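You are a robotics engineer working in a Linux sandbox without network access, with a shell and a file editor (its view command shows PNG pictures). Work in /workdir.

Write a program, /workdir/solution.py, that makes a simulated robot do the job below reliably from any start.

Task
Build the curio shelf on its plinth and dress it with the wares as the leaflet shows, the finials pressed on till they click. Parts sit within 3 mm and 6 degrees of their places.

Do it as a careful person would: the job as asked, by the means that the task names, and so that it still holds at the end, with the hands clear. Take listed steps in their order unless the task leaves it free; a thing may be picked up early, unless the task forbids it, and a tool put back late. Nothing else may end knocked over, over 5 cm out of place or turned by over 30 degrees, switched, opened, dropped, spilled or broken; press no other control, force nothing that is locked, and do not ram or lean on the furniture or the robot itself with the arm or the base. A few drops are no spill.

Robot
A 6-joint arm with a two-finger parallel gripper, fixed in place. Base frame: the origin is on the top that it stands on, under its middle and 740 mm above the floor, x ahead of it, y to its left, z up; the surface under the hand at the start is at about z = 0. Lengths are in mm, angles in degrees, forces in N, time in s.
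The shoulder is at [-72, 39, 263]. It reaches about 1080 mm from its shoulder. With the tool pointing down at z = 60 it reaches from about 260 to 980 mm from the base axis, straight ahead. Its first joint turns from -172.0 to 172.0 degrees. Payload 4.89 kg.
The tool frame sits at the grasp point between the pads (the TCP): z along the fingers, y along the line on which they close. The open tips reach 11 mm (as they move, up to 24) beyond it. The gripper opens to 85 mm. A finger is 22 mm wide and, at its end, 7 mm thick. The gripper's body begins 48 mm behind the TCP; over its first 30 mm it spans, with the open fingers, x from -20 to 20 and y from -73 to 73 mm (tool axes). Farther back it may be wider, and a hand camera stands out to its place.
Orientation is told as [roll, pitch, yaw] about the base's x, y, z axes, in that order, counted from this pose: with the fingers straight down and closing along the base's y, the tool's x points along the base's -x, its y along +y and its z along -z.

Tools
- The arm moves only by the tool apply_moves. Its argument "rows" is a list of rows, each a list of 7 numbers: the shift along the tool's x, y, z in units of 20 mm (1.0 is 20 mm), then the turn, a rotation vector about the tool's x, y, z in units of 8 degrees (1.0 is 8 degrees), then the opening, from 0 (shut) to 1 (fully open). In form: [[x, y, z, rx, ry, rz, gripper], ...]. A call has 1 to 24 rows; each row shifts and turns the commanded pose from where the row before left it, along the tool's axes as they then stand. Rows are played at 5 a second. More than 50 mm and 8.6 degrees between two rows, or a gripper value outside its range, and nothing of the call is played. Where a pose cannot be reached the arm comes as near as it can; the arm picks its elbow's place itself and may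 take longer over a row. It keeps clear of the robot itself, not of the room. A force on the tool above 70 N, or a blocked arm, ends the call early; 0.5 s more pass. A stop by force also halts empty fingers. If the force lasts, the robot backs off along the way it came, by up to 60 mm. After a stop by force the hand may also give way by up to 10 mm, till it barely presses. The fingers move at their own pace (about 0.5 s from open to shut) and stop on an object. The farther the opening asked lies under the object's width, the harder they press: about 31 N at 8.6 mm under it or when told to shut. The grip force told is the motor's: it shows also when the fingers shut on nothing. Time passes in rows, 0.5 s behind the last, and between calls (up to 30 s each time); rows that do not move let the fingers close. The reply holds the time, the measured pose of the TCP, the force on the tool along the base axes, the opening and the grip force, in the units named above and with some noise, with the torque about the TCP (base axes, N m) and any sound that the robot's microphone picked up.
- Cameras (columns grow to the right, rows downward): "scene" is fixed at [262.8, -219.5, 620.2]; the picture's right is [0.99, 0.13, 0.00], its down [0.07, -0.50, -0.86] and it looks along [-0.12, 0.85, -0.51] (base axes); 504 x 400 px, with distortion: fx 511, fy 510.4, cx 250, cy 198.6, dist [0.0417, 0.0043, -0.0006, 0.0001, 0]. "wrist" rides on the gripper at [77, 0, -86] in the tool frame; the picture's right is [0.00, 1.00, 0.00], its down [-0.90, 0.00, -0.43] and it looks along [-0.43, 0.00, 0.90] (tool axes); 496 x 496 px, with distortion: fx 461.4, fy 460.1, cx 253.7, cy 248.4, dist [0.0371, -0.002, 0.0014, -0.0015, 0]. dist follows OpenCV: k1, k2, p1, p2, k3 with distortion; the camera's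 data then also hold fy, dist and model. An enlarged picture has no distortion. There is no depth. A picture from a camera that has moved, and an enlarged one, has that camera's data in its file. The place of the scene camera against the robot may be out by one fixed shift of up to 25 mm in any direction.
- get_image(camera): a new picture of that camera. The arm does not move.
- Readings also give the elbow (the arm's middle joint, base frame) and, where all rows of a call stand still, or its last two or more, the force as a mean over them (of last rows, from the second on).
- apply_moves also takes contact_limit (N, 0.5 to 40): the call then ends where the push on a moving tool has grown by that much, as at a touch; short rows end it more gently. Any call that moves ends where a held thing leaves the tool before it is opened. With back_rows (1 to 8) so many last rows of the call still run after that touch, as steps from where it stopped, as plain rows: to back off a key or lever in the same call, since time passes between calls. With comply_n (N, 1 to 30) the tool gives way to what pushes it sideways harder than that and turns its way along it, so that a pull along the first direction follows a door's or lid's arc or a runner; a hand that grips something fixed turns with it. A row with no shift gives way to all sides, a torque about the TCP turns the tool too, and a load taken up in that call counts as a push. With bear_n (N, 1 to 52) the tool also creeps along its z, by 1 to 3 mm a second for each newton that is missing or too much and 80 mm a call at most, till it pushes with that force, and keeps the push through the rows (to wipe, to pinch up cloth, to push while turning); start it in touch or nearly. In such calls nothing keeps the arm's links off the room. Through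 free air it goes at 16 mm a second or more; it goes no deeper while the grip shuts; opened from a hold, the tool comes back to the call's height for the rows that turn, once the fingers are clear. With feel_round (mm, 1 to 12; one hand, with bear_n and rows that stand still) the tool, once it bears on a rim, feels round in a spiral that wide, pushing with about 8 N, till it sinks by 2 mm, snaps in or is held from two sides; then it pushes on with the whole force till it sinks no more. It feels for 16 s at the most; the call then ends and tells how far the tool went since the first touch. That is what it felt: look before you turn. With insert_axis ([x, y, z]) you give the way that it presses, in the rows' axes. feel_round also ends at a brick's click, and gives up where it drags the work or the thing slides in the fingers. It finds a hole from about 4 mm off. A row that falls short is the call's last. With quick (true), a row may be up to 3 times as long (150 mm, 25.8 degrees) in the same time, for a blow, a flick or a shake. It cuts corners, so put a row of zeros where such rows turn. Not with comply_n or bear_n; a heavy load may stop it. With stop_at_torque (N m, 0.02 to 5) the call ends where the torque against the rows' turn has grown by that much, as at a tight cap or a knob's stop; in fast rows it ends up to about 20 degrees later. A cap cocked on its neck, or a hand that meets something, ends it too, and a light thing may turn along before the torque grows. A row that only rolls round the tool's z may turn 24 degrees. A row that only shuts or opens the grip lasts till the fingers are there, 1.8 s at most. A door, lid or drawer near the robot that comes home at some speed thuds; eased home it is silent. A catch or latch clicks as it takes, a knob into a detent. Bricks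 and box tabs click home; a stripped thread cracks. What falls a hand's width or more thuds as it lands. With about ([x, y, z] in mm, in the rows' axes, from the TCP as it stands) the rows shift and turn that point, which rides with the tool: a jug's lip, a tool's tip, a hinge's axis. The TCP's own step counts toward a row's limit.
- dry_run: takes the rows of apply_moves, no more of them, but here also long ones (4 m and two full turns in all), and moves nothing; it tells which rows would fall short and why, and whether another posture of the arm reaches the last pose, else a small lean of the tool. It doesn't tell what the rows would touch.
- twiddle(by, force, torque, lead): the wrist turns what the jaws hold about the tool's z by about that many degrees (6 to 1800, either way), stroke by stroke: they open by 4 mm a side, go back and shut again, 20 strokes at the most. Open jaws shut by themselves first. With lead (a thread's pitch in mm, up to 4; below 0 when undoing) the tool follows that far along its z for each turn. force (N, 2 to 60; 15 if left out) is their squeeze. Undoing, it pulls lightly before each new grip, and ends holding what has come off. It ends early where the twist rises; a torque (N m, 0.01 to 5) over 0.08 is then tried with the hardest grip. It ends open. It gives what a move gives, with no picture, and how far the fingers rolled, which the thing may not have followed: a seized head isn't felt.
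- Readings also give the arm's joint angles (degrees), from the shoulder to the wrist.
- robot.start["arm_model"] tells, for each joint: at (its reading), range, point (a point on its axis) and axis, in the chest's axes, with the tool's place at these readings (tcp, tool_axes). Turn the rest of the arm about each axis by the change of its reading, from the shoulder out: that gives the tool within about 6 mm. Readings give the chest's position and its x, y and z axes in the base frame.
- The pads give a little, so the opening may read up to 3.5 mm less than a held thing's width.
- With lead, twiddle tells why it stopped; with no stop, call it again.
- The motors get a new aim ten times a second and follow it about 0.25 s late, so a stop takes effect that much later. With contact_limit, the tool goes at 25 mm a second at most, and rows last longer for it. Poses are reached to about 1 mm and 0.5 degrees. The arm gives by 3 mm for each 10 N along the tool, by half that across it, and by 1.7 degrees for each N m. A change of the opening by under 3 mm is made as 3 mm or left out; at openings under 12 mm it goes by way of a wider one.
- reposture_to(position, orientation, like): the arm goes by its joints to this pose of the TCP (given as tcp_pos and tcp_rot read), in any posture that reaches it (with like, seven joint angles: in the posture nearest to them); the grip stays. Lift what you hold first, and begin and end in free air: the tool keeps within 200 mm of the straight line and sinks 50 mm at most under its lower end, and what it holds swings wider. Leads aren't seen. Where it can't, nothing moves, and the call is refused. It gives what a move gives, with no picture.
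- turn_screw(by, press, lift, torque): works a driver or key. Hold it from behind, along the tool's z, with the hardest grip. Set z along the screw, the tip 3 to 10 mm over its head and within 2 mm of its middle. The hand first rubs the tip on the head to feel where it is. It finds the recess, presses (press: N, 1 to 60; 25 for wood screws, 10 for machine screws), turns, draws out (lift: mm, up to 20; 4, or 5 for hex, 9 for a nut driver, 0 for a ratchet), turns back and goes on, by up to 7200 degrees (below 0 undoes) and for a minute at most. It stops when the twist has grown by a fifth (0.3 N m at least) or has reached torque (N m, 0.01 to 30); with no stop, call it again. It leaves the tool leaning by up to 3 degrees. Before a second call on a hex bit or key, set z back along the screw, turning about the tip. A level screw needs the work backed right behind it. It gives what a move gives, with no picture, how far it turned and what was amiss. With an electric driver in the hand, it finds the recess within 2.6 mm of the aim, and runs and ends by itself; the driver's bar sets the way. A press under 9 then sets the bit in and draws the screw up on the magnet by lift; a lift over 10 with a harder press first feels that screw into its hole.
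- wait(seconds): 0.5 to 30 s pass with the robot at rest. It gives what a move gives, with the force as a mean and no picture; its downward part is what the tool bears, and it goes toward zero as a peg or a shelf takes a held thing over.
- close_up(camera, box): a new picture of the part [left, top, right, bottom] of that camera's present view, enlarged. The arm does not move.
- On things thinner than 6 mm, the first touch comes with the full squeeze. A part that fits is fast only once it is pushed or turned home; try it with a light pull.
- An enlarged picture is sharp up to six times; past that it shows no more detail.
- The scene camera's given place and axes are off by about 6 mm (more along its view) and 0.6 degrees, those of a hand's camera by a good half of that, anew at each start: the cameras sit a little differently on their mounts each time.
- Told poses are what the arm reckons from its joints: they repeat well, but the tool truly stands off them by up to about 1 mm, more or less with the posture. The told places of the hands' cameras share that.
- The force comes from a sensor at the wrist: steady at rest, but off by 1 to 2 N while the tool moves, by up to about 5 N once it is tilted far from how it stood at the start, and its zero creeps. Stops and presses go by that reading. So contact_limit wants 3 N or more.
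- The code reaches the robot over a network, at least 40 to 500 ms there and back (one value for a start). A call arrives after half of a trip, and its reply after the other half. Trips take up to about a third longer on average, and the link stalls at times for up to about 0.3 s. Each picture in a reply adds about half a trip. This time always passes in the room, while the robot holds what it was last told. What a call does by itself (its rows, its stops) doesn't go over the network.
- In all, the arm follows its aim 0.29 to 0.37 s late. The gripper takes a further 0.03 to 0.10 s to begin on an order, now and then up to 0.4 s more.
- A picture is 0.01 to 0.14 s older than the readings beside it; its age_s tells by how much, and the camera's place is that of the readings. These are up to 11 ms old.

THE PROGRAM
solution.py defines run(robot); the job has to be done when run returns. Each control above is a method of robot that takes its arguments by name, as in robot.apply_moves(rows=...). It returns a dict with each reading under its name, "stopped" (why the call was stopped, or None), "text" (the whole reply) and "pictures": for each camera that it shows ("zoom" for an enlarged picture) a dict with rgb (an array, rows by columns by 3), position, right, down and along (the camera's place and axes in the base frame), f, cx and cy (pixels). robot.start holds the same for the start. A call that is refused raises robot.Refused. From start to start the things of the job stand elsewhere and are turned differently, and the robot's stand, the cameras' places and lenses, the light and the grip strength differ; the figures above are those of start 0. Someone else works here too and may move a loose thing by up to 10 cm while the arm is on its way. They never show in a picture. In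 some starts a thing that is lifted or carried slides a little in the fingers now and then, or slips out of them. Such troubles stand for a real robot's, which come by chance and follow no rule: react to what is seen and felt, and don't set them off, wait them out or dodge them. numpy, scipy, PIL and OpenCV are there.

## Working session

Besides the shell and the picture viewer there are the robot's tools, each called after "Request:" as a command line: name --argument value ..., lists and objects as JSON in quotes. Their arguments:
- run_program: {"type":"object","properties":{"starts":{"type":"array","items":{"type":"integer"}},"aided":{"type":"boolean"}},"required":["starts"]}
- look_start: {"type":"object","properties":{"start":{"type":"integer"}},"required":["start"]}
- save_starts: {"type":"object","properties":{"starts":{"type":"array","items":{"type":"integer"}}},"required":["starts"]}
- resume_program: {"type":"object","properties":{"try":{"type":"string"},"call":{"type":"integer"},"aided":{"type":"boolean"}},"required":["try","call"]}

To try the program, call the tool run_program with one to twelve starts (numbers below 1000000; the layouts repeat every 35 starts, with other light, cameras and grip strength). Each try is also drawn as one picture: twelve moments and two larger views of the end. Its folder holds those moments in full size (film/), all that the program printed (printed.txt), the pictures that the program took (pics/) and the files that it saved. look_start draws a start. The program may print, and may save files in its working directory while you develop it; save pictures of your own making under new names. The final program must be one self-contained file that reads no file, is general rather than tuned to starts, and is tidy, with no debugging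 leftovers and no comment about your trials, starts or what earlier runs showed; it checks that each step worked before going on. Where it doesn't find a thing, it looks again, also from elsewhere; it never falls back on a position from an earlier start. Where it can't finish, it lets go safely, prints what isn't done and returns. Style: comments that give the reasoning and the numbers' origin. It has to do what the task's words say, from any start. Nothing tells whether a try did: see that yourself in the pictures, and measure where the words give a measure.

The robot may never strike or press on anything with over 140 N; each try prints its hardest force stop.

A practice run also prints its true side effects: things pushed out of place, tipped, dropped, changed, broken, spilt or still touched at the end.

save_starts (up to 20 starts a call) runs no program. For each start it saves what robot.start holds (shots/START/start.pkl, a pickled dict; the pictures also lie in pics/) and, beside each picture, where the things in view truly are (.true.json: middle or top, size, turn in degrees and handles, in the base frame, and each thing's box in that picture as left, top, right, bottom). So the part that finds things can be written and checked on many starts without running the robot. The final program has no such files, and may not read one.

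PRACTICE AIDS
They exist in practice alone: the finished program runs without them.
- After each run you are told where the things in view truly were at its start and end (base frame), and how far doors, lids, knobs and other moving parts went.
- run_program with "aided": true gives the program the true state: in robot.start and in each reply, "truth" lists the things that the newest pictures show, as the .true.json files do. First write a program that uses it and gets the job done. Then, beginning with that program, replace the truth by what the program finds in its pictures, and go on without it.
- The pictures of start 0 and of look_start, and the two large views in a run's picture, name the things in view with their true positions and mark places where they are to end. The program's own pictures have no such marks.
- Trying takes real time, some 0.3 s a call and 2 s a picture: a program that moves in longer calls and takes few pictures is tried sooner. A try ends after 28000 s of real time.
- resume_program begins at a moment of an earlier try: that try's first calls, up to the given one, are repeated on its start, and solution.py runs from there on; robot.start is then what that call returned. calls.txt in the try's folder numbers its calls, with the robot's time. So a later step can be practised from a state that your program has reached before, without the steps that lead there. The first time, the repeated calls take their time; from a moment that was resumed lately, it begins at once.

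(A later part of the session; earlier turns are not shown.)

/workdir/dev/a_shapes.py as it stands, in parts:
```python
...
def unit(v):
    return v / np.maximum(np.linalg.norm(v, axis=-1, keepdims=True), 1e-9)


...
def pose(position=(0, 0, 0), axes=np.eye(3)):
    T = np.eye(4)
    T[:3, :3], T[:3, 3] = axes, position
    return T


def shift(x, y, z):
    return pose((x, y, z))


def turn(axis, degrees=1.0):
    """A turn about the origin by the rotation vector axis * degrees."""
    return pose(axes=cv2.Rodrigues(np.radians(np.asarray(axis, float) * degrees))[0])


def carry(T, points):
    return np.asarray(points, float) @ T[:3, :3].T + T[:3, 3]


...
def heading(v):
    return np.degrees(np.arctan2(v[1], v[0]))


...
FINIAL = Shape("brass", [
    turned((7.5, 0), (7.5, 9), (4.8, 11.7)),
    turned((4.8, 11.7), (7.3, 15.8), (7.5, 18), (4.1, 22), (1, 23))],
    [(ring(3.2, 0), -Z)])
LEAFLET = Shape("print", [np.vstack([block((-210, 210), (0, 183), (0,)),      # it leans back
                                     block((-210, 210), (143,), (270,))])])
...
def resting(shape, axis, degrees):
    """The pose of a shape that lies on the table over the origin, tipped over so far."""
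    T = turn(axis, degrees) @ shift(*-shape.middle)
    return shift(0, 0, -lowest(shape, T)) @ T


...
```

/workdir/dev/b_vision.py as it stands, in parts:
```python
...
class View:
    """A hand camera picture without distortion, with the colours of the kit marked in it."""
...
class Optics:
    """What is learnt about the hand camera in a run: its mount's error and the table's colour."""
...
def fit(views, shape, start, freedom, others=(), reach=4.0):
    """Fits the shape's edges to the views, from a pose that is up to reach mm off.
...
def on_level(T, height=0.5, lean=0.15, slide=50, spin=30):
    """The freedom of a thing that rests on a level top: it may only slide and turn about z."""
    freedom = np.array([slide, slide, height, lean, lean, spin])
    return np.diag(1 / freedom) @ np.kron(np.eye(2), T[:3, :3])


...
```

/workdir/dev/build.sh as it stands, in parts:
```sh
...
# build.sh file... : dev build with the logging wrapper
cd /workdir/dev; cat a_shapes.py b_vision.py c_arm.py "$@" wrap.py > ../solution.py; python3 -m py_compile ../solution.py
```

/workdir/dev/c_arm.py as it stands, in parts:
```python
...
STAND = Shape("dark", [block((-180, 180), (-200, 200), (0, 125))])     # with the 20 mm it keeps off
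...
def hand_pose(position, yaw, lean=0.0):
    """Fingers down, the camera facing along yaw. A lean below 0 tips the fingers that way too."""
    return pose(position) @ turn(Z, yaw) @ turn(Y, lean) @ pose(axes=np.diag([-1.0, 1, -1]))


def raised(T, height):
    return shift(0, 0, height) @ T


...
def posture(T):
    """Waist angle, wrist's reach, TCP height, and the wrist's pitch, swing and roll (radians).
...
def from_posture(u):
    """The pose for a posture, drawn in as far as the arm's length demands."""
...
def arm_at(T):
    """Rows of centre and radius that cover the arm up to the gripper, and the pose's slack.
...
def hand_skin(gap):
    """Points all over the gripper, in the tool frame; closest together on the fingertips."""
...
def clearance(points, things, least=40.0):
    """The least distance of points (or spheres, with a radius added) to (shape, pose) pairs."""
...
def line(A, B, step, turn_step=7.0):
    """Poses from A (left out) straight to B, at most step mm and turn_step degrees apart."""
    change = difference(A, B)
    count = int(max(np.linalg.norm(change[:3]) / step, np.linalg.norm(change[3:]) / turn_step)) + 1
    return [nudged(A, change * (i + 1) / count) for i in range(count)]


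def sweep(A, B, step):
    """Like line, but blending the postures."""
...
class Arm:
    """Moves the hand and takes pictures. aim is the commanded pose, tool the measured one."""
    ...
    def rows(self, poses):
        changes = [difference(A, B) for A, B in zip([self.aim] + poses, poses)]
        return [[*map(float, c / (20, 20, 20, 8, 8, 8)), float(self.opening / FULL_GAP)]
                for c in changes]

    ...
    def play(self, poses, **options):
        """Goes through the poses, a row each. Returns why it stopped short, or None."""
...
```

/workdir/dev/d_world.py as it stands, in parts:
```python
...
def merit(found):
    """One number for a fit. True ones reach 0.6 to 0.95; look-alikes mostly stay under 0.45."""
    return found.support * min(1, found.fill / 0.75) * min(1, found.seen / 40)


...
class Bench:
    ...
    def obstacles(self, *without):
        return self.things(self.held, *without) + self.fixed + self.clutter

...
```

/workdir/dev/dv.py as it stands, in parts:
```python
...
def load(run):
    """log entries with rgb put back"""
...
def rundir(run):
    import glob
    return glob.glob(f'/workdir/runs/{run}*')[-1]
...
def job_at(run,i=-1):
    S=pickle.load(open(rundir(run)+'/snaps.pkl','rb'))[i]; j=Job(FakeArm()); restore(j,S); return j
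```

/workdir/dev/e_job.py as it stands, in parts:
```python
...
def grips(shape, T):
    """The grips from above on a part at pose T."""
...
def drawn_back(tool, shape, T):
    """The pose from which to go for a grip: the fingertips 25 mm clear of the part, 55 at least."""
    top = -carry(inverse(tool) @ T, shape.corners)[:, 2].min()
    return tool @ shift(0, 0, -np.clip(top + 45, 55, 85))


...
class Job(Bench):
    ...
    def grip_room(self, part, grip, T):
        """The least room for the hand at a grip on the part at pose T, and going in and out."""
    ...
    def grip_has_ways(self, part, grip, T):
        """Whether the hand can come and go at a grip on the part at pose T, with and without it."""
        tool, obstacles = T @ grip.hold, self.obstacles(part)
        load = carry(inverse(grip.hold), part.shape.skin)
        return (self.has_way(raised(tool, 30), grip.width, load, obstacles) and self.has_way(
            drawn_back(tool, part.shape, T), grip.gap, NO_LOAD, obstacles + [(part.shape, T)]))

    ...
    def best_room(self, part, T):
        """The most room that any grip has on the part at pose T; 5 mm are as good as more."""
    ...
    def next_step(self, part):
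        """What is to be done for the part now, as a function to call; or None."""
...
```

View /workdir/v/355.png

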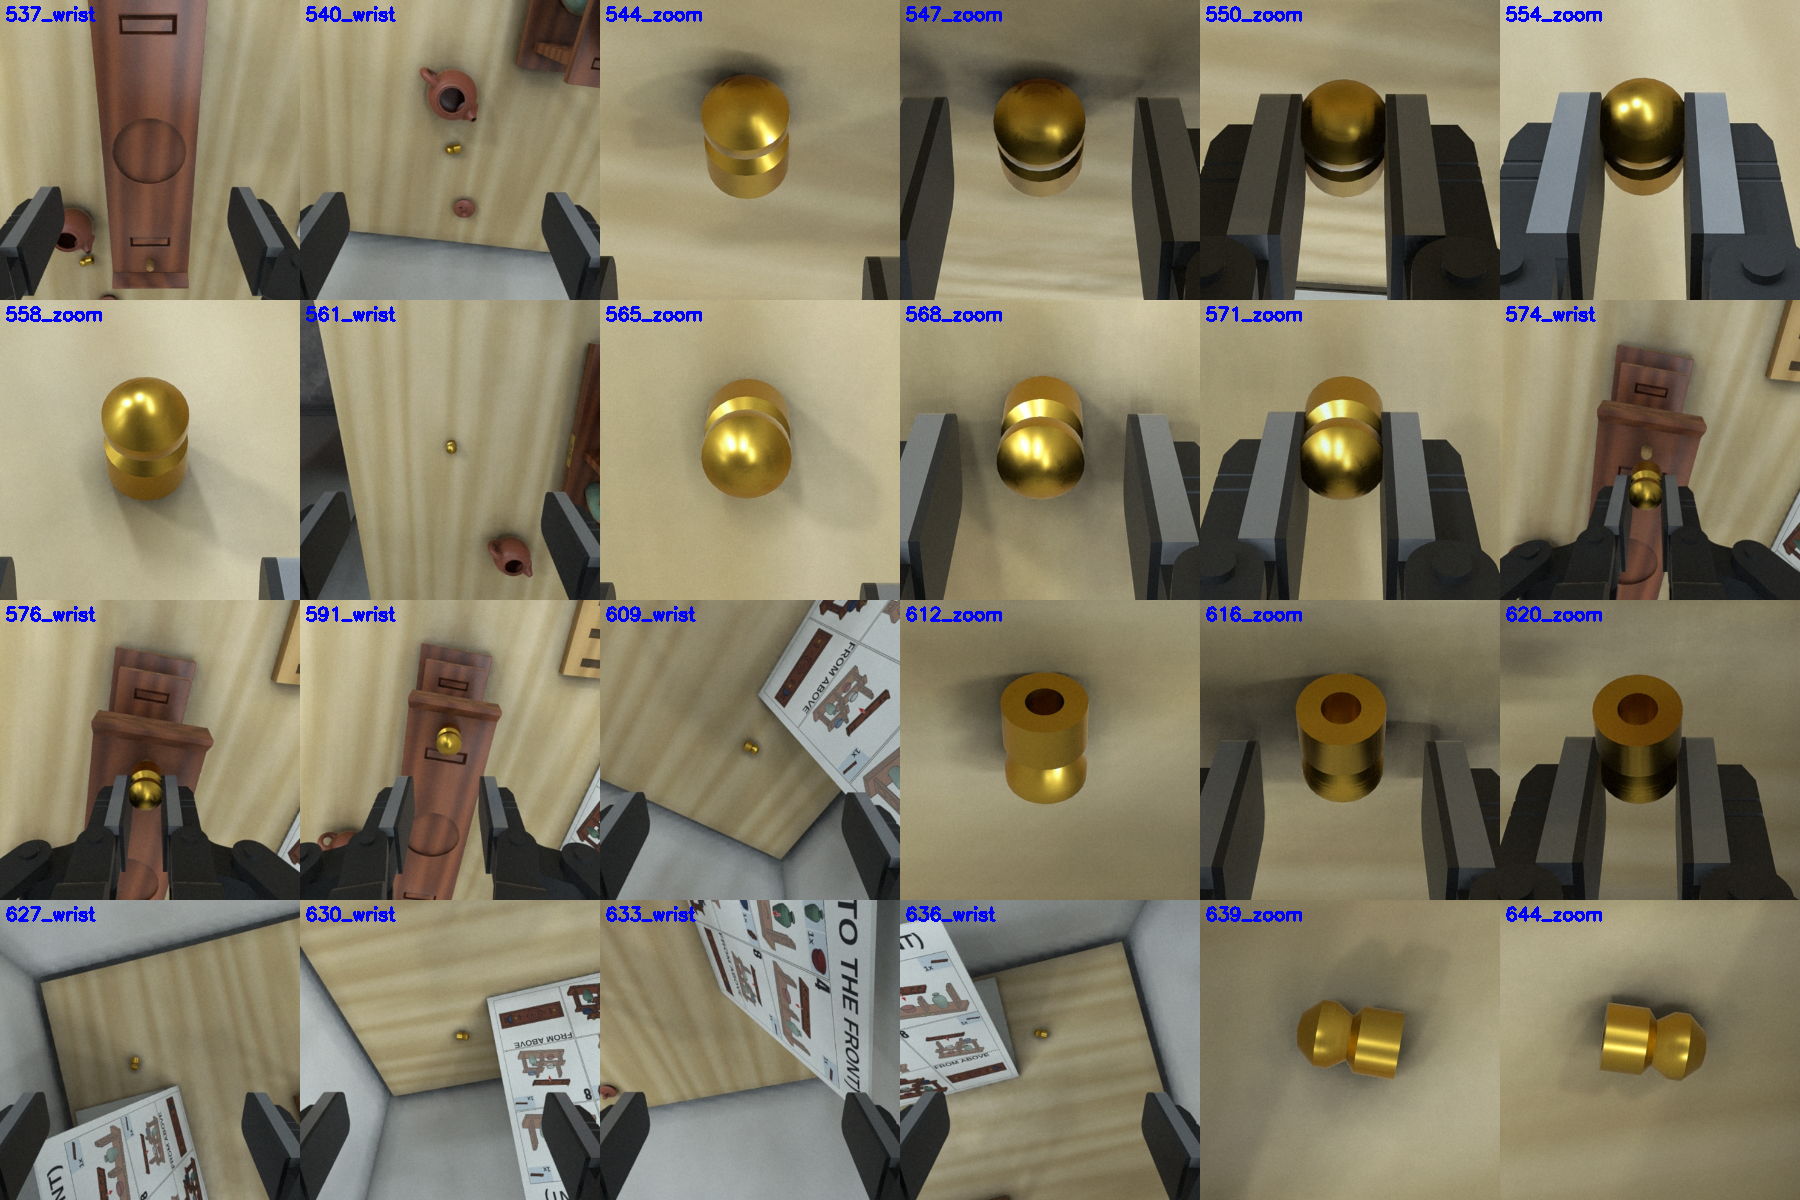

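View /workdir/v/351.png

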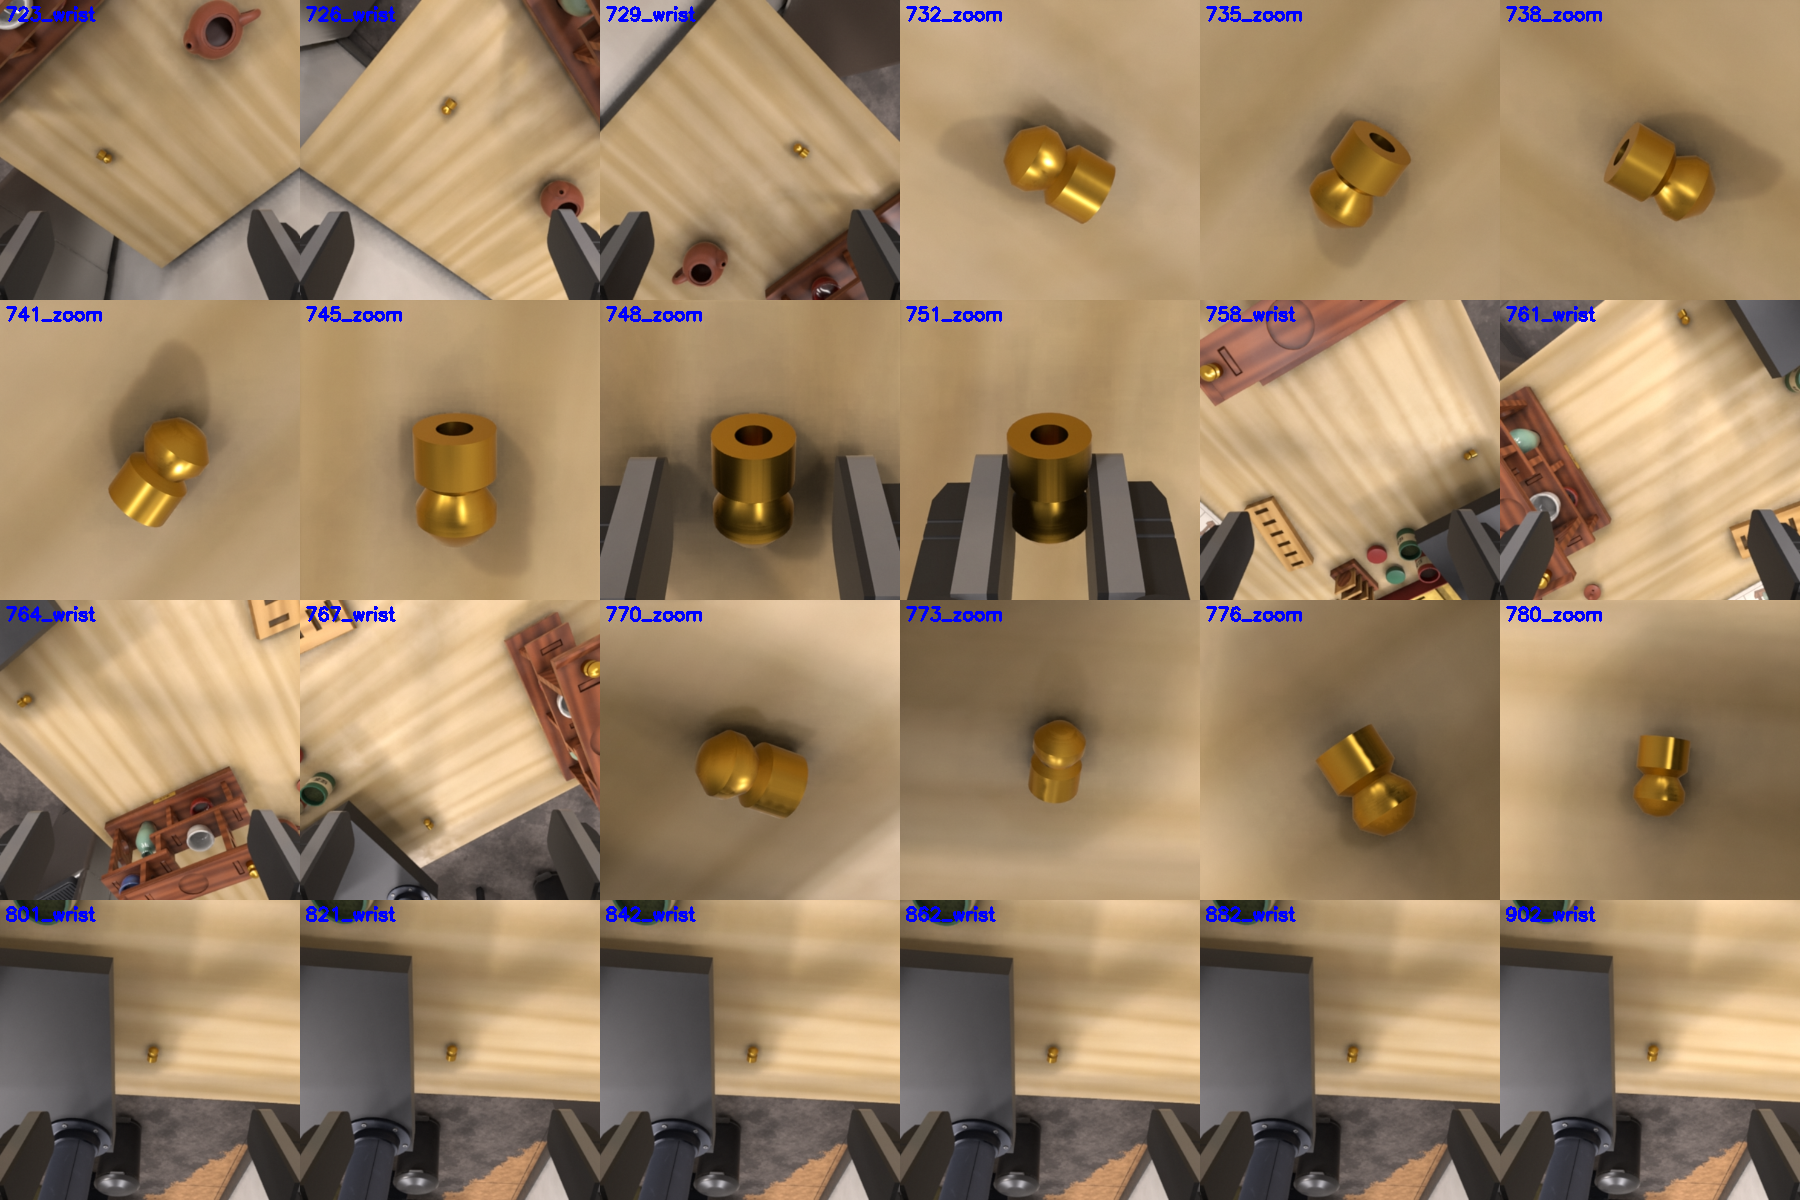

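```bash
cd /workdir/dev; cat dv.py rs.py; cat ../runs/079_start351/pics/770_zoom.json; echo; cat c_arm.py
```

```text
"""offline helpers"""
import pickle,time,sys,os,traceback
HERE=os.path.dirname(os.path.abspath(__file__))
for f in ('a_shapes.py','b_vision.py','c_arm.py','d_world.py','e_job.py'):
    if os.path.exists(f'{HERE}/{f}'): exec(compile(open(f'{HERE}/{f}').read(),f,'exec'))
from mont import mont
np.set_printoptions(precision=2,suppress=True,linewidth=200)
def told(r): return pose(r['tcp_pos'],Rotation.from_euler('xyz',r['tcp_rot'],degrees=True).as_matrix()@np.diag([-1.,1,-1]))
def oldviews(path,optics):
    return [View(p,r['finger_gap'],optics) for n,p,r,t in pickle.load(open(path,'rb')) if p is not None and n not in('grip','arm')]
def overlay(view,items,k=2,crop=None):
    im=cv2.resize(view.rgb[...,::-1].copy(),None,fx=k,fy=k,interpolation=cv2.INTER_CUBIC)
    allp=[]
    for j,(shape,T) in enumerate(items):
        idx=visible_edges(view,shape,T,[it for i,it in enumerate(items) if i!=j]); o=np.ones(len(idx),bool)
        if not len(idx): continue
        px=(view.project(carry(T,shape.point[idx]))[0]+.5)*k-.5
        if j==0: allp=px
        for p,oo in zip(px,o): cv2.circle(im,(int(p[0]*8),int(p[1]*8)),8,(0,255,0) if oo else (255,255,0),-1,cv2.LINE_AA,3)
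    c,_=cv2.findContours(cv2.resize(view.fingers,None,fx=k,fy=k),0,1); cv2.drawContours(im,c,-1,(255,0,255),1)
    if crop and len(allp):
        m=(allp.min(0)+allp.max(0))/2; h=(allp.max(0)-allp.min(0)).max()/2+crop
        x0,y0=np.maximum(m-h,0).astype(int); im=im[y0:int(m[1]+h),x0:int(m[0]+h)]
    return im
def load(run):
    """log entries with rgb put back"""
    import glob
    d=glob.glob(f'/workdir/runs/{run}')[-1]; L=pickle.load(open(d+'/log.pkl','rb'))
    fs=sorted(glob.glob(d+'/pics/*.png'),key=lambda f:(int(os.path.basename(f).split('_')[0]),f))
    ps=[p for n,kw,r in L for k,p in sorted(r['pictures'].items())]
    if len(fs)!=len(ps): print('pictures',len(fs),len(ps))
    for f,p in zip(fs,ps): p['rgb']=cv2.imread(f)[...,::-1].copy()
    return L
def views_of(L,optics):
    V={}; gap=85
    for i,(n,kw,r) in enumerate(L):
        gap=r.get('finger_gap',gap)
        if i:
            for p in r['pictures'].values():
                if 'rgb' in p: V[i]=View(p,gap,optics)
    return V
def truths(L):
    tr={}
    for n,kw,r in L:
        for th in r.get('truth') or []: tr[(th['name'],tuple(th['centre']))]=th
    return list(tr.values())
def dbg(*a): print(*['%.2f'%x if isinstance(x,float) else x for x in a])

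def dbgfit(*a): pass
def rundir(run):
    import glob
    return glob.glob(f'/workdir/runs/{run}*')[-1]
class Replay:
    def __init__(s,run):
        s.d=rundir(run); s.L=load(os.path.basename(s.d)); s.F=pickle.load(open(s.d+'/fits.pkl','rb')); s.op=Optics(); s.op.calibrated=True; s.V={}
        s.op.mount_error=s.F[-1]['mount']; s.op.table=s.F[-1]['table']
    def view(s,i):
        if i not in s.V:
            gap=next(r['finger_gap'] for n,kw,r in s.L[i::-1] if 'finger_gap' in r)
            s.V[i]=View(next(iter(s.L[i][2]['pictures'].values())),gap,s.op)
        return s.V[i]
    @staticmethod
    def shape(n): return globals()[n] if isinstance(n,str) else Shape('wood',*n)
    def fits(s,lo,hi=None):
        return [dict(f,name=f['shape'] if isinstance(f['shape'],str) else 'frame',shape=s.shape(f['shape']),others=[(s.shape(n),U) for n,U in f['others']],views=[s.view(i) for i in f['calls']]) for f in s.F if lo<=f['call']<=(hi or lo)]
def draw(view,shape,T,others,k=3,gain=1.0,crop=30):
    im=cv2.resize(view.rgb[...,::-1].copy(),None,fx=k,fy=k,interpolation=cv2.INTER_CUBIC); im=np.clip(im*gain,0,255).astype(np.uint8)
    s=EdgeSearch(view,shape,T,others,1.0)
    if len(s.points):
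        ok=((np.abs(s.misses(T))<np.maximum(0.6*s.scale,1.3)[:,None])&(s.strength>0)).any(1); px=(s.pixels+.5)*k-.5
        for p,o in zip(px,ok): cv2.circle(im,(int(p[0]*8),int(p[1]*8)),10,(0,255,0) if o else (255,0,255),-1,cv2.LINE_AA,3)
        m=(px.min(0)+px.max(0))/2; h=(px.max(0)-px.min(0)).max()/2+crop*k
        x0,y0=np.maximum(m-h,0).astype(int); im=im[y0:int(m[1]+h),x0:int(m[0]+h)]
    return im

_w=open(HERE+'/wrap.py').read(); exec(_w[_w.index('def restore'):_w.index('SNAPS=[]')])
def dbgsnap(job): pass
class FakeArm:
    def __init__(s): s.robot=s; s.start={'pictures':{'scene':dict(position=[0,0,900.],along=[1,0,-1.])}}; s.optics=Optics()
    def reaches(s,poses): return True
def job_at(run,i=-1):
    S=pickle.load(open(rundir(run)+'/snaps.pkl','rb'))[i]; j=Job(FakeArm()); restore(j,S); return j
"""rs.py RUN CALL : build, to resume from the last snapshot at or before CALL"""
import sys,pickle,glob,os,subprocess
S=pickle.load(open(glob.glob(f'/workdir/runs/{sys.argv[1]}*')[-1]+'/snaps.pkl','rb')); i=max(i for i,s in enumerate(S) if s['call']<=int(sys.argv[2]))
subprocess.run('./build.sh d_world.py e_job.py; python3 resume.py %s %d'%(sys.argv[1],i),shell=True)
{"position": [86.8, -437.6, 146.0], "right": [-0.8685, -0.4957, -0.0058], "down": [-0.2856, 0.4907, 0.8232], "along": [-0.4052, 0.7166, -0.5677], "f": 1842.2, "cx": 254.5, "cy": 249.6, "age_s": 0.111}
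# ------------------------------------------------------------------------------------------------
# The arm: reach, clearance, routes and moves
# ------------------------------------------------------------------------------------------------

# Link sizes as robot.start["arm_model"] gives them.
WAIST = np.array([60.0, 0, 263])        # on the first joint's axis, at the shoulder's height
UPPER_ARM, FOREARM, WRIST_LINK, SIDE_STEP, HAND = 425, 392, 100, 134, 242
FULL_STRETCH = 811                      # shoulder to the forearm's end with the elbow bent by 14
POST = np.array([-82, -142, 598])       # the top of a post on the robot's stand
STAND = Shape("dark", [block((-180, 180), (-200, 200), (0, 125))])     # with the 20 mm it keeps off
FULL_GAP = 85
NO_LOAD = np.zeros((0, 3))


def hand_pose(position, yaw, lean=0.0):
    """Fingers down, the camera facing along yaw. A lean below 0 tips the fingers that way too."""
    return pose(position) @ turn(Z, yaw) @ turn(Y, lean) @ pose(axes=np.diag([-1.0, 1, -1]))


def raised(T, height):
    return shift(0, 0, height) @ T


def arm_axes(waist, pitch):
    """Unit vectors: outward, to the arm's left, and along the short wrist link."""
    out = np.array([np.cos(waist), np.sin(waist), 0])
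    return out, np.array([-out[1], out[0], 0]), out * np.cos(pitch) - Z * np.sin(pitch)


def posture(T):
    """Waist angle, wrist's reach, TCP height, and the wrist's pitch, swing and roll (radians).

    Blending these gives moves that swing round the robot and never overwind the last joint.
    """
    x, z = T[:3, 0], T[:3, 2]
    wrist = T[:3, 3] - HAND * z - WAIST
    waist = np.arctan2(wrist[1], wrist[0]) - np.arcsin(min(1, SIDE_STEP / np.hypot(*wrist[:2])))
    out, left, _ = arm_axes(waist, 0)
    link = unit(cross(z, left))
    return np.array([waist, wrist @ out, T[2, 3], np.arctan2(-link[2], link @ out),
                     np.arccos(z @ left), np.arctan2(cross(x, link) @ z, -link @ x)])


def from_posture(u):
    """The pose for a posture, drawn in as far as the arm's length demands."""
    waist, reach, height, pitch, swing, roll = u
    out, left, link = arm_axes(waist, pitch)
    z = left * np.cos(swing) + cross(left, link) * np.sin(swing)
    x = -link * np.cos(roll) - cross(z, link) * np.sin(roll)
    rise = height - HAND * z[2] - WRIST_LINK * link[2] - WAIST[2]
    reach = min(reach, np.sqrt(max(FULL_STRETCH ** 2 - rise ** 2, 0)) + WRIST_LINK * link @ out)
    position = WAIST + reach * out + SIDE_STEP * left + HAND * z
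    return pose((*position[:2], height), np.column_stack([x, cross(z, x), z]))


def arm_at(T):
    """Rows of centre and radius that cover the arm up to the gripper, and the pose's slack.

    The slack tells how far, in mm or degrees, T lies within the nearest of the arm's limits.
    """
    waist, _, _, pitch, swing, roll = posture(T)
    out, left, link = arm_axes(waist, pitch)
    wrist = T[:3, 3] - HAND * T[:3, 2]
    end = wrist - WRIST_LINK * link - SIDE_STEP * left
    stretch = np.linalg.norm(end - WAIST)
    slack = min(stretch - 165, FULL_STRETCH + 1 - stretch, (end - WAIST) @ out - 60,
                168 - abs(np.degrees(roll)), 72 - abs(np.degrees(swing) - 90))
    if slack < -3:
        return None, slack
    lift = np.arctan2(end[2] - WAIST[2], (end - WAIST) @ out) + np.arccos(
        (stretch ** 2 + UPPER_ARM ** 2 - FOREARM ** 2) / (2 * stretch * UPPER_ARM))
    elbow = WAIST + UPPER_ARM * (out * np.cos(lift) + Z * np.sin(lift))
    upper_arm = np.linspace(WAIST, elbow, 8) + 138 * left
    forearm = np.linspace(elbow, end, 12) + 7 * left
    # The arm refuses to bring its forearm nearer to the post, or its hand nearer to the post or
    # to its own links, than dry runs tell here.
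    post = np.linspace(POST * (1, 1, 0), POST, 16)
    hand = carry(T, [(0, 0, 0), (0, 0, -HAND), (0, 0, -120), (80, 0, -100)])
    slack = min(slack, cdist(forearm, post).min() - 102, cdist(hand, post).min() - 105,
                cdist(hand, upper_arm).min() - 150, cdist(hand, forearm).min() - 85)
    corner = end + SIDE_STEP * left
    links = [(upper_arm[3:], 65), (forearm, 52),
             (np.linspace(end - 20 * left, corner, 5), 50),
             (np.linspace(corner - 25 * link, wrist, 4), 50),
             (np.linspace(wrist - 25 * T[:3, 2], wrist + 110 * T[:3, 2], 5), 47)]
    return np.vstack([np.column_stack([centres, np.full(len(centres), radius)])
                      for centres, radius in links]), slack


@functools.cache
def hand_skin(gap):
    """Points all over the gripper, in the tool frame; closest together on the fingertips."""
    rest = [block((-20, 20), (-38, 38), (-48, -80)), turned((38, -76), (38, -140)),
            block((60, 102), (-17, 17), (-77, -128)),       # the camera,
            block((30, 70), (-17, 17), (-100, -135)),       # its bracket
            block((-57, -35), (-17, 17), (-82, -135))]      # and the gripper's plug
    solids = finger_solids(gap) + rest
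    return np.vstack([surface_points(s, 4 if s[:, 2].max() > 0 else 9) for s in solids])


def box_distances(points, shape, T):
    """Points in the frame of a shape at pose T, and how far at least they are from it."""
    local = T[:3, :3].T @ (points.T - T[:3, 3:])
    return local.T, np.maximum(shape.low[:, None] - local, local - shape.high[:, None]).max(0)


def clearance(points, things, least=40.0):
    """The least distance of points (or spheres, with a radius added) to (shape, pose) pairs."""
    radii = points[:, 3] if points.shape[1] > 3 else np.zeros(len(points))
    for shape, T in things:
        local, distances = box_distances(points[:, :3], shape, T)
        near = distances < radii + least
        if near.any():
            least = min(least, (-shape.depth(local[near]) - radii[near]).min())
    return least


def hand_clearance(poses, gap, things, load=NO_LOAD):
    """The least room, up to 25 mm, for arm, hand and a load's points; -inf if out of reach."""
    spheres, slacks = zip(*map(arm_at, poses))
    if min(slacks) < -2.5:
        return -np.inf
    # The room runs out steadily past a limit, so that an arm that has strayed there finds back.
    # The arm's outline is known less well than the hand's, so it keeps 8 mm more.
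    least = clearance(np.vstack(spheres) + (0, 0, 0, 8), things, 25 + 10 * min(0, *slacks))
    skin, poses = np.vstack([hand_skin(round(gap)), load]), np.array(poses)
    # Only what comes near a ball round the skin needs the test point by point.
    for piece in (skin[skin[:, 2] > -45], skin[skin[:, 2] <= -45]):
        middle = (piece.min(0) + piece.max(0)) / 2
        radius, middles = cdist([middle], piece).max(), (poses @ (*middle, 1))[:, :3]
        for thing in things:
            near = poses[box_distances(middles, *thing)[1] < radius + least]
            if len(near):
                least = clearance(np.vstack([carry(T, piece) for T in near]), [thing], least)
    return least


def line(A, B, step, turn_step=7.0):
    """Poses from A (left out) straight to B, at most step mm and turn_step degrees apart."""
    change = difference(A, B)
    count = int(max(np.linalg.norm(change[:3]) / step, np.linalg.norm(change[3:]) / turn_step)) + 1
    return [nudged(A, change * (i + 1) / count) for i in range(count)]


def sweep(A, B, step):
    """Like line, but blending the postures."""
    a, b = posture(A), posture(B)
    count = 1
    while True:
        poses = [from_posture(u) for u in np.linspace(a, b, count + 1)]
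        changes = np.array([difference(P, Q) for P, Q in zip(poses, poses[1:])])
        excess = max(np.linalg.norm(changes[:, :3], axis=1).max() / step,
                     np.linalg.norm(changes[:, 3:], axis=1).max() / 8.2)
        if excess <= 1:
            return poses[1:]
        count = int(count * excess) + 1


def ways_up(T):
    """Ways to rise from T, for each mm of height: plumb, along the fingers, outward and inward."""
    out = unit((T[:3, 3] - WAIST) * (1, 1, 0))
    return Z, -T[:3, 2] / max(-T[2, 2], 0.5), Z + 0.6 * out, Z - 0.6 * out


def routes(start, goal, room, room_aloft):
    """Yields the upper corners of clear ways up from start, across and down, plainest first.

    room tells the least room along a list of poses. Each way is as low as leaves 18 mm across.
    """
    ends = start, goal

    @functools.cache
    def top(end, *rise):
        return from_posture(posture(shift(*rise) @ ends[end]))

    @functools.cache
    def leads_up(end, *rise):
        return room(line(ends[end], top(end, *rise), 12)) > min(room([ends[end]]), 7) - 1

    @functools.cache
    def leads_across(a, b):
        return room_aloft(sweep(top(*a), top(*b), 14)) > 18

    for choice in sorted(itertools.product(range(4), repeat=2), key=sum):
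        for height in min(start[2, 3], goal[2, 3]) + np.arange(0, 450, 25):
            a, b = ((end, *max(0, height - T[2, 3]) * ways_up(T)[choice[end]])
                    for end, T in enumerate(ends))
            if leads_across(a, a) and leads_across(b, b):
                if not (leads_up(*a) and leads_up(*b)):
                    break
                if leads_across(a, b):
                    yield top(*a), top(*b)
                    break


class Arm:
    """Moves the hand and takes pictures. aim is the commanded pose, tool the measured one."""

    def __init__(self, robot):
        self.robot, self.optics = robot, Optics()
        self.opening, self.offset, self.clicks = FULL_GAP, np.zeros(3), 0
        self.note(robot.start)
        # The TCP readings and the hand camera's told place differ by a small fixed shift.
        self.offset = self.look().tool[:3, 3] - self.tool[:3, 3]
        self.note(robot.start)
        self.aim = self.tool

    def note(self, reply):
        roll, pitch, yaw = reply["tcp_rot"]
        self.tool = (pose(reply["tcp_pos"] + self.offset) @ turn(Z, yaw) @ turn(Y, pitch)
                     @ turn(X, roll) @ hand_pose((0, 0, 0), 0))
        self.gap, self.text = reply["finger_gap"], reply["text"]
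        self.force = np.array(reply.get("mean force", reply["ft_force"]))
        self.clicks += "snap" in str(reply.get("heard"))

    def rows(self, poses):
        changes = [difference(A, B) for A, B in zip([self.aim] + poses, poses)]
        return [[*map(float, c / (20, 20, 20, 8, 8, 8)), float(self.opening / FULL_GAP)]
                for c in changes]

    def reaches(self, poses):
        """Whether the arm can go straight from one of these poses to the next, by a dry run."""
        try:
            return "fall short" not in self.robot.dry_run(rows=self.rows(poses))["text"]
        except self.robot.Refused:      # too long to be tried at once; the move itself will tell
            return True

    def play(self, poses, **options):
        """Goes through the poses, a row each. Returns why it stopped short, or None."""
        for first in range(0, len(poses), 24):
            chunk = poses[first:first + 24]
            try:
                reply = self.robot.apply_moves(rows=self.rows(chunk), **options)
            except self.robot.Refused as refusal:
                return str(refusal)
            self.note(reply)
            stop = reply["stopped"] or ("out of reach" if "out of reach" in self.text else None)
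            self.aim = self.tool if stop else chunk[-1]
            if stop:
                return stop
        # Rows are relative, so small errors in the aim would add up. In free air the hand rests
        # within 0.7 mm of the true aim: move the reckoning halfway there.
        if np.linalg.norm(self.force) < 3:
            self.aim = nudged(self.aim, 0.5 * difference(self.aim, self.tool))
        return None

    def set_fingers(self, opening):
        self.opening = float(np.clip(opening, 0, FULL_GAP))
        return self.play([self.aim] * 3)

    def look(self, shape=None, T=None):
        """A hand camera picture; enlarged round a shape at pose T, if that is small in it."""
        reply = None
        if shape is not None:
            local = carry(inverse(self.tool @ MOUNT) @ T, shape.corners)
            pixels = local[:, :2] / np.maximum(local[:, 2:], 20) * FOCAL + PICTURE / 2
            low, high = np.clip([pixels.min(0), pixels.max(0)], 0, PICTURE)
            # Keep 15 mm of the surroundings in the picture; past 4 times there is no more to gain.
            margin = 15 * FOCAL / max(local[:, 2].mean(), 20)
            half = max((high - low).max() / 2 + margin, PICTURE / 8)
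            if half < 0.42 * PICTURE:
                x, y = np.clip((low + high) / 2, half, PICTURE - half)
                box = [int(v) for v in (x - half, y - half, x + half, y + half)]
                reply = self.robot.close_up(camera="wrist", box=box)["pictures"]["zoom"]
        if reply is None:
            reply = self.robot.get_image(camera="wrist")["pictures"]["wrist"]
        return View(reply, self.gap, self.optics)


def look_pose(point, yaw, distance, lean=0.0):
    """The hand's pose that has point in the middle of the picture, at that distance."""
    T = hand_pose((0, 0, 0), yaw, lean)
    return pose(point - carry(T @ MOUNT, distance * Z)) @ T
```

```bash
cd /workdir/dev; export OMP_NUM_THREADS=1; cat > u1.py <<'EOF'
from dv import *
import json,glob
def pic(run,n):
    f=glob.glob(f'/workdir/runs/{run}/pics/{n}_*.png')[0]; d=json.load(open(f[:-4]+'.json')); d['rgb']=cv2.imread(f)[...,::-1].copy(); return d
def snap_before(run,name):
    S=pickle.load(open(rundir(run)+'/snaps.pkl','rb'))
    return max(i for i,s in enumerate(S) if not next(p for p in s['parts'] if p['name']==name)['done'] and s['held'] is None)
def case(run,old,pics):
    j=job_at(old,snap_before(old,'right finial')); op=j.arm.optics; op.mount_error=Optics().mount_error
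    V=[View(pic(run,n),85,op) for n in pics]
    A=np.zeros((3,3)); b=np.zeros(3)
    for n in pics:
        d=pic(run,n); im=d['rgb'].astype(float); m=(im[...,2]<0.35*im[...,0])&(im[...,0]>60); ys,xs=np.nonzero(m)
        r=unit(np.array(d['along'])+(xs.mean()-d['cx'])/d['f']*np.array(d['right'])+(ys.mean()-d['cy'])/d['f']*np.array(d['down']))
        P=np.eye(3)-np.outer(r,r); A+=P; b+=P@d['position']
    c=np.linalg.solve(A+np.diag([0,0,5.]),b+(0,0,37.5))
    R=resting(FINIAL,Y,90)
    F=max((fit(V[:1],FINIAL,T,on_level(T),[],8) for T in [pose((*c[:2],7.5))@turn(Z,a)@pose(-carry(R,FINIAL.middle))@R for a in range(0,360,20)]),key=merit)
    print(run,c,carry(F.pose,FINIAL.middle),heading(F.pose[:3,2]),merit(F))
    p=j.parts[14]; p.pose=F.pose; p.refound=True
    return j,p
if __name__=='__main__':
  for a in (('079_start351','076_start316',(770,773,776,780)),('079_start355','076_start320',(639,644))):
    j,p=case(*a); pickle.dump(p.pose,open(a[0]+'.pkl','wb'))
    print('plinth',j.plinth.pose[:3,3],'leaflet',j.leaflet.pose[:3,3],heading(j.leaflet.pose[:3,0]),'outline',j.outline.round().tolist())
    t=time.time(); print('best room',j.best_room(p,p.pose)); s=j.next_step(p); print(s and (s.func.__name__,s.args[-1]),time.time()-t)
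    G=list(grips(p.shape,p.pose)); 
    for g in G:
        tool=p.pose@g.hold; r=j.grip_room(p,g,p.pose)
        if r>-5 and g.cost<15: print(' ',g.cost,g.width,g.gap,np.degrees(posture(tool)[[0,3,4,5]]).round(),'room %.1f'%r,'slack %.1f'%arm_at(tool)[1],j.grip_has_ways(p,g,p.pose) if r>2 else '')
EOF
python3 u1.py; sed -n '/^776 /,$p' ../runs/079_start351/calls.txt | head -60 | awk '{printf "%s:%s ", $1,$4}'
```

```text
079_start351 [ -10.71 -263.66    8.87] [ -14.35 -255.41    7.52] -2.272846729191102 0.9911118918975356
plinth [  61.88 -613.73    0.22] leaflet [ 488.02 -566.1     0.  ] -91.83972842230567 outline [[-120.0, -1025.0], [680.0, -1025.0], [680.0, 100.0], [-120.0, 100.0]]
best room 5
('bring', <bound method Job.put_aside of <dv.Job object at 0x7fb4469b0830>>) 10.327939987182617
079_start355 [ 989.41 -205.12    7.17] [ 989.54 -200.95    7.46] 111.57189651220808 1.0
plinth [ 592.06 -225.     -0.33] leaflet [759.28 -61.07   0.  ] -44.702481644959605 outline [[-178.0, -27.0], [627.0, -826.0], [1209.0, -239.0], [404.0, 560.0]]
best room 0
None 73.09914541244507
776:dry_run 777:dry_run 778:dry_run 779:dry_run 780:dry_run 781:dry_run 782:apply_moves 783:dry_run 784:apply_moves 785:get_image 786:dry_run 787:dry_run 788:dry_run 789:dry_run 790:dry_run 791:dry_run 792:dry_run 793:dry_run 794:dry_run 795:dry_run 796:dry_run 797:dry_run 798:dry_run 799:dry_run 800:dry_run 801:dry_run 802:apply_moves 803:dry_run 804:apply_moves 805:get_image 806:dry_run 807:dry_run 808:dry_run 809:dry_run 810:dry_run 811:dry_run 812:dry_run 813:dry_run 814:dry_run 815:dry_run 816:dry_run 817:dry_run 818:dry_run 819:dry_run 820:dry_run 821:dry_run 822:apply_moves 823:dry_run 824:apply_moves 825:get_image 826:dry_run 827:dry_run 828:dry_run 829:dry_run 830:dry_run 831:dry_run 832:dry_run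 833:dry_run 834:dry_run 835:dry_run 
```

```bash
cd /workdir/dev; export OMP_NUM_THREADS=1; grep -n "^LEAFLET" -B3 -A6 a_shapes.py | head -40; cat > u2.py <<'EOF'
from u1 import *
j,p=case('079_start355','076_start320',(639,644))
ob=j.obstacles(p); L=[(LEAFLET,j.leaflet.pose)]
print('in leaflet frame',carry(inverse(j.leaflet.pose)@p.pose,FINIAL.middle))
R=[]
for g in grips(p.shape,p.pose):
    tool=p.pose@g.hold
    if g.gap<g.width+10: continue
    poses=[tool,*line(tool,drawn_back(tool,p.shape,p.pose),25),raised(tool,30)]
    sl=min(arm_at(U)[1] for U in poses)
    if sl<-3: R.append((-99,g.cost,np.degrees(posture(tool)[[3,4,5]]).round(),round(sl))); continue
    sp=[min(clearance(arm_at(U)[0][a:b],L) for U in poses) for a,b in ((0,5),(5,17),(17,22),(22,26),(26,31))]
    h=min(clearance(carry(U,hand_skin(g.gap)),L) for U in poses)
    R.append((round(j.grip_room(p,g,p.pose),1),g.cost,np.degrees(posture(tool)[[3,4,5]]).round(),round(sl),np.round(sp),round(h),j.grip_has_ways(p,g,p.pose) if j.grip_room(p,g,p.pose)>2 else ''))
for r in sorted(R,key=lambda r:-r[0])[:25]: print(*r)
print(len(R),sum(r[0]==-99 for r in R))
EOF
python3 u2.py
```

```text
300-    turned((7.5, 0), (7.5, 9), (4.8, 11.7)),
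301-    turned((4.8, 11.7), (7.3, 15.8), (7.5, 18), (4.1, 22), (1, 23))],
302-    [(ring(3.2, 0), -Z)])
303:LEAFLET = Shape("print", [np.vstack([block((-210, 210), (0, 183), (0,)),      # it leans back
304-                                     block((-210, 210), (143,), (270,))])])
305:LEAFLET_FOOT = Shape("print", [block((-210, 210), (0, 40), (0, 4))])
306-
307-# The rack holds the uprights 32 mm apart, in this order, with their shoulders 18 mm up.
308-RACK_ORDER = (TALLEST, TALL, MEDIUM, SHORT, MEDIUM, SHORT)
309-RACK_PLACES = [shift(32 * i - 80, 0, 18) for i in range(6)]
310-RACK = Shape("table", [block((-95.5, 95.5), (-32, 32), (0, 18))],
311-             [slot(T[0, 3], 18, play=0.8) for T in RACK_PLACES])
079_start355 [ 989.41 -205.12    7.17] [ 989.54 -200.95    7.46] 111.57189651220808 1.0
in leaflet frame [262.06  62.55   7.46]
-17.3 20 [-17.  73. 136.] 32 [40. 40. 40. 40. 14.] -17 
-17.3 20 [-17.  73. -44.] 49 [40. 40. 40. 40. 14.] -17 
-17.4 20 [ -9.  82. -43.] 12 [40. 40. 40. 40. -6.] -17 
-17.6 20 [ -9.  82. 137.] 12 [40. 40. 40. 40. -6.] -18 
-31.5 40 [ -11.   94. -159.] 9 [ 40.  40.  40.  22. -23.] -21 
-31.5 40 [-11.  94.  21.] 14 [ 40.  40.  40.  22. -23.] -24 
-37.0 40 [ -22.   99. -159.] 9 [ 40.  40.  37.  18. -29.] -30 
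-37.0 40 [-22.  99.  21.] 51 [ 40.  40.  37.  18. -29.] -35 
-39.9 20 [-26.  64. 137.] 31 [40. 40. 40. 40. 30.] -17 
-39.9 20 [-26.  64. -43.] 45 [40. 40. 40. 40. 30.] -17 
-45.3 40 [ -34.  104. -160.] 8 [ 40.  40.  18.   9. -34.] -45 
-48.2 40 [-34. 104.  20.] 58 [ 40.  40.  18.   9. -34.] -48 
-52.7 40 [-42. 107.  18.] 54 [ 40.  40.  -1.  -1. -39.] -53 
-55.2 40 [ -42.  107. -162.] 6 [ 40.  40.  -1.  -1. -39.] -55 
-58.1 20 [-32.  57. 139.] 29 [40. 40. 40. 40. 38.] -17 
-58.1 20 [-32.  57. -41.] 38 [40. 40. 40. 40. 38.] -16 
-60.0 0 [ -15.  109. -129.] 22 [ 40.  40.   3. -27. -52.] -47 
-60.8 40 [ -49.  110. -164.] 4 [ 40.  40. -17. -19. -45.] -61 
-61.8 20 [-38.  52. 142.] 26 [40. 40. 40. 40. 40.] -17 
-63.4 0 [-15. 109.  51.] 22 [ 40.  40.   3. -27. -52.] -63 
-79.6 0 [ -22.  119. -130.] 37 [ 40.  40. -30. -56. -72.] -59 
-79.6 0 [-22. 119.  50.] 37 [ 40.  40. -30. -56. -72.] -64 
-93.1 0 [ -28.  127. -132.] 34 [ 40.  33. -58. -70. -85.] -62 
-93.1 0 [-28. 127.  48.] 34 [ 40.  33. -58. -70. -85.] -64 
-99 0 [  -0.   90. -132.] -29
88 58
```

```bash
cd /workdir/dev; export OMP_NUM_THREADS=1; cat resume.py build.sh; cat > u3.py <<'EOF'
from u1 import *
import base64,zlib
j,p=case('079_start351','076_start316',(770,773,776,780))
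P=[]
for g in grips(p.shape,p.pose):
    tool=p.pose@g.hold
    if g.gap<g.width+10 or g.cost>40: continue
    r=j.grip_room(p,g,p.pose)
    if r>2: P.append((g.cost,round(r),tool,drawn_back(tool,p.shape,p.pose)))
print(len(P))
s=j.next_step(p); print('chosen',np.degrees(posture(p.pose@s.args[1].hold)).round(),s.args[1][:3])
src=''.join(open(f).read()+'\n' for f in ('a_shapes.py','b_vision.py','c_arm.py'))
src+='''
import pickle,base64,zlib
np.set_printoptions(precision=0,suppress=True,linewidth=200)
def dbg(*a): pass
def dbgfit(*a): pass
P=pickle.loads(zlib.decompress(base64.b64decode(%r)))
def run(robot):
    arm=Arm(robot)
    A=hand_pose((60,-480,400),-100); print(arm.play(sweep(arm.aim,A,45)+[A]))
    for c,r,T,B in P:
        top=from_posture(posture(raised(B,150)))
        path=sweep(arm.aim,top,45); path=path[::-(len(path)//8+1)][::-1]+[raised(B,75),B,T,raised(T,30)]
        t=robot.dry_run(rows=arm.rows(path))['text']
        u=posture(T); print(c,r,np.degrees(u[[0,3,4,5]]),round(u[1]),round(arm_at(T)[1]),round(arm_at(B)[1]),len(path),t[:330] if 'fall short' in t else 'ok')
'''%base64.b64encode(zlib.compress(pickle.dumps([(c,r,T.tolist(),B.tolist()) for c,r,T,B in P]))).decode()
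src=src.replace("    for c,r,T,B in P:\n","    for c,r,T,B in P:\n        T,B=np.array(T),np.array(B)\n")
open('../solution.py','w').write(src)
EOF
python3 u3.py
```

```text
"""resume.py run index : embeds a snapshot in solution.py; prints the call to resume from"""
import pickle,glob,sys,zlib,base64
d=glob.glob(f'/workdir/runs/{sys.argv[1]}*')[-1]; S=pickle.load(open(d+'/snaps.pkl','rb'))[int(sys.argv[2])]
open('/workdir/solution.py','a').write('\nRESUME=%r\n'%base64.b64encode(zlib.compress(pickle.dumps(S)))); print(d,S['call'],sum(p['done'] for p in S['parts']))
#!/bin/bash
# build.sh file... : dev build with the logging wrapper
cd /workdir/dev; cat a_shapes.py b_vision.py c_arm.py "$@" wrap.py > ../solution.py; python3 -m py_compile ../solution.py
079_start351 [ -10.71 -263.66    8.87] [ -14.35 -255.41    7.52] -2.272846729191102 0.9911118918975356
4
chosen [ -104. 17641.  1569.    11.   124.   -70.] (40, 15, 31)
```

Request:
run_program --starts '[351]' --aided true

```text
start 351: the program ran to its end; ended at 2 s after 6 calls; force stops 0; side effects: none; picture: runs/080_start351/film.png
truly, at the start (base frame, mm): shelf plinth middle [64.0, -612.0, 11.0], turned 173.0 degrees; medium upright middle [416.0, -305.0, 48.0], turned -103.0 degrees; medium upright middle [402.0, -368.0, 48.0], turned -103.0 degrees; tallest upright middle [430.0, -243.0, 73.0], turned -103.0 degrees; short upright middle [395.0, -399.0, 38.0], turned -103.0 degrees; tall upright middle [423.0, -274.0, 63.0], turned -103.0 degrees; short upright middle [409.0, -336.0, 38.0], turned -103.0 degrees; long shelf board middle [383.0, -828.0, 5.0], turned -86.0 degrees; short shelf board middle [518.0, -882.0, 5.0], turned -32.0 degrees; top shelf board middle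 [417.0, -596.0, 9.0], turned -97.0 degrees; show cup middle [251.0, -465.0, 14.0], turned -96.0 degrees; show cup middle [269.0, -363.0, 14.0], turned 163.0 degrees; show cup middle [34.0, -464.0, 14.0], turned -30.0 degrees; bud vase middle [303.0, -248.0, 40.0], turned 119.0 degrees; show teapot middle [231.0, -784.0, 25.0], turned 157.0 degrees; show teapot lid middle [307.0, -695.0, 14.0], turned 132.0 degrees
truly, at the end (base frame, mm): shelf plinth middle [64.0, -612.0, 11.0], turned 173.0 degrees; medium upright middle [416.0, -305.0, 48.0], turned -103.0 degrees; medium upright middle [402.0, -368.0, 48.0], turned -103.0 degrees; tallest upright middle [430.0, -243.0, 73.0], turned -103.0 degrees; short upright middle [395.0, -399.0, 38.0], turned -103.0 degrees; tall upright middle [423.0, -274.0, 63.0], turned -103.0 degrees; short upright middle [409.0, -336.0, 38.0], turned -103.0 degrees; long shelf board middle [383.0, -828.0, 5.0], turned -86.0 degrees; short shelf board middle [518.0, -882.0, 5.0], turned -32.0 degrees; top shelf board middle [417.0, -596.0, 9.0], turned -97.0 degrees; show cup middle [251.0, -465.0, 14.0], turned -96.0 degrees; show cup middle [269.0, -363.0, 14.0], turned 163.0 degrees; show cup middle [34.0, -464.0, 14.0], turned -30.0 degrees; bud vase middle [303.0, -248.0, 40.0], turned 119.0 degrees; show teapot middle [231.0, -784.0, 25.0], turned 157.0 degrees; show teapot lid middle [307.0, -695.0, 14.0], turned 132.0 degrees
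out of reach
40 7 [-104.   11.  124.  -70.] 308 13 18 10 would fall short: row 1, 2, 3, 4, 5, 6, 7, 8, 9, 10 (row 1: the arm would meet the robot's body; short by 85.0 mm and 8.0 degrees; no clear posture reaches the last pose from here; it does with the tool turned by [26.0, 10.0, -12.0] degrees about the base axes)
40 2 [-99.  20. 131. -61.] 331 3 4 11 would fall short: row 1, 2, 3, 4, 5, 6, 7, 8, 9, 10, 11 (row 1: the arm would meet the robot's body; short by 39.0 mm and 4.0 degrees; no clear posture reaches the last pose from here; it does with the tool turned by [24.0, 11.0, -15.0] degrees about the base axes)
40 7 [-104.   11.  124.  110.] 308 13 25 11 would fall short: row 1, 2, 3, 4, 5, 6, 7, 8, 9, 10, 11 (row 1: the arm would meet the robot's body; short by 39.0 mm and 16.0 degrees; no clear posture reaches the last pose from here)
40 10 [-99.  20. 131. 119.] 331 31 33 11 would fall short: row 1, 10, 11 (row 1: the arm would meet the robot's body; short by 38.0 mm and 15.0 degrees; no clear posture reaches the last pose from here; it does with the tool turned by [18.0, -11.0, -21.0] degrees about the base axes)
```

```bash
cd /workdir/dev; export OMP_NUM_THREADS=1; cat a_shapes.py b_vision.py c_arm.py > ../solution.py; cat >> ../solution.py <<'EOF'

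import pickle,re
def dbg(*a): pass
def dbgfit(*a): pass
def run(robot):
    arm=Arm(robot); start=posture(arm.aim)
    if start[0] < np.radians(-105):
        arm.play(sweep(arm.aim, from_posture(np.r_[np.radians(-100), start[1:]]), 45))
    A=hand_pose((200,-480,400),-75); print(arm.play(sweep(arm.aim,A,45)+[A]))
    rng=np.random.default_rng(1); R=[]
    def ask(T):
        top=from_posture(posture(T)*(1,1,0,1,1,1)+(0,120,300,0,0,0))
        path=sweep(arm.aim,top,45); path=path[::-(len(path)//6+1)][::-1]+[from_posture(posture(T)+(0,60,120,0,0,0)),T]
        try: t=robot.dry_run(rows=arm.rows(path))['text']
        except robot.Refused as e: t='refused '+str(e)
        R.append((T,len(path),t))
    for psi in range(-100,41,20):
        for lean in (0,20,35,45,55,65):
            for roll in (0,90,180,-90):
                T=hand_pose((-14,-255,7),psi,lean)@turn(Z,roll)@shift(0,0,-16)
                if np.isfinite(posture(T)).all(): ask(T)
    n=len(R)
    while len(R)<n+500:
        b=np.radians(rng.uniform(-125,10)); r=rng.uniform(200,420); p=(60+r*np.cos(b),r*np.sin(b),7)
        T=hand_pose(p,rng.uniform(-180,180),rng.uniform(0,52))@turn(Z,rng.choice([0,180]))@shift(0,0,-16)
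        sl=arm_at(T)[1]
        if sl>-3 or sl>-40 and rng.random()<.1:
            c=clearance(carry(T,hand_skin(31)),[(STAND,np.eye(4))])
            if -20<c and (sl<35 or c<30): ask(T)
    pickle.dump(R,open('probe.pkl','wb')); print(n,len(R),sum('fall short' in r[2] for r in R))
EOF
```

```text
(no output)
```

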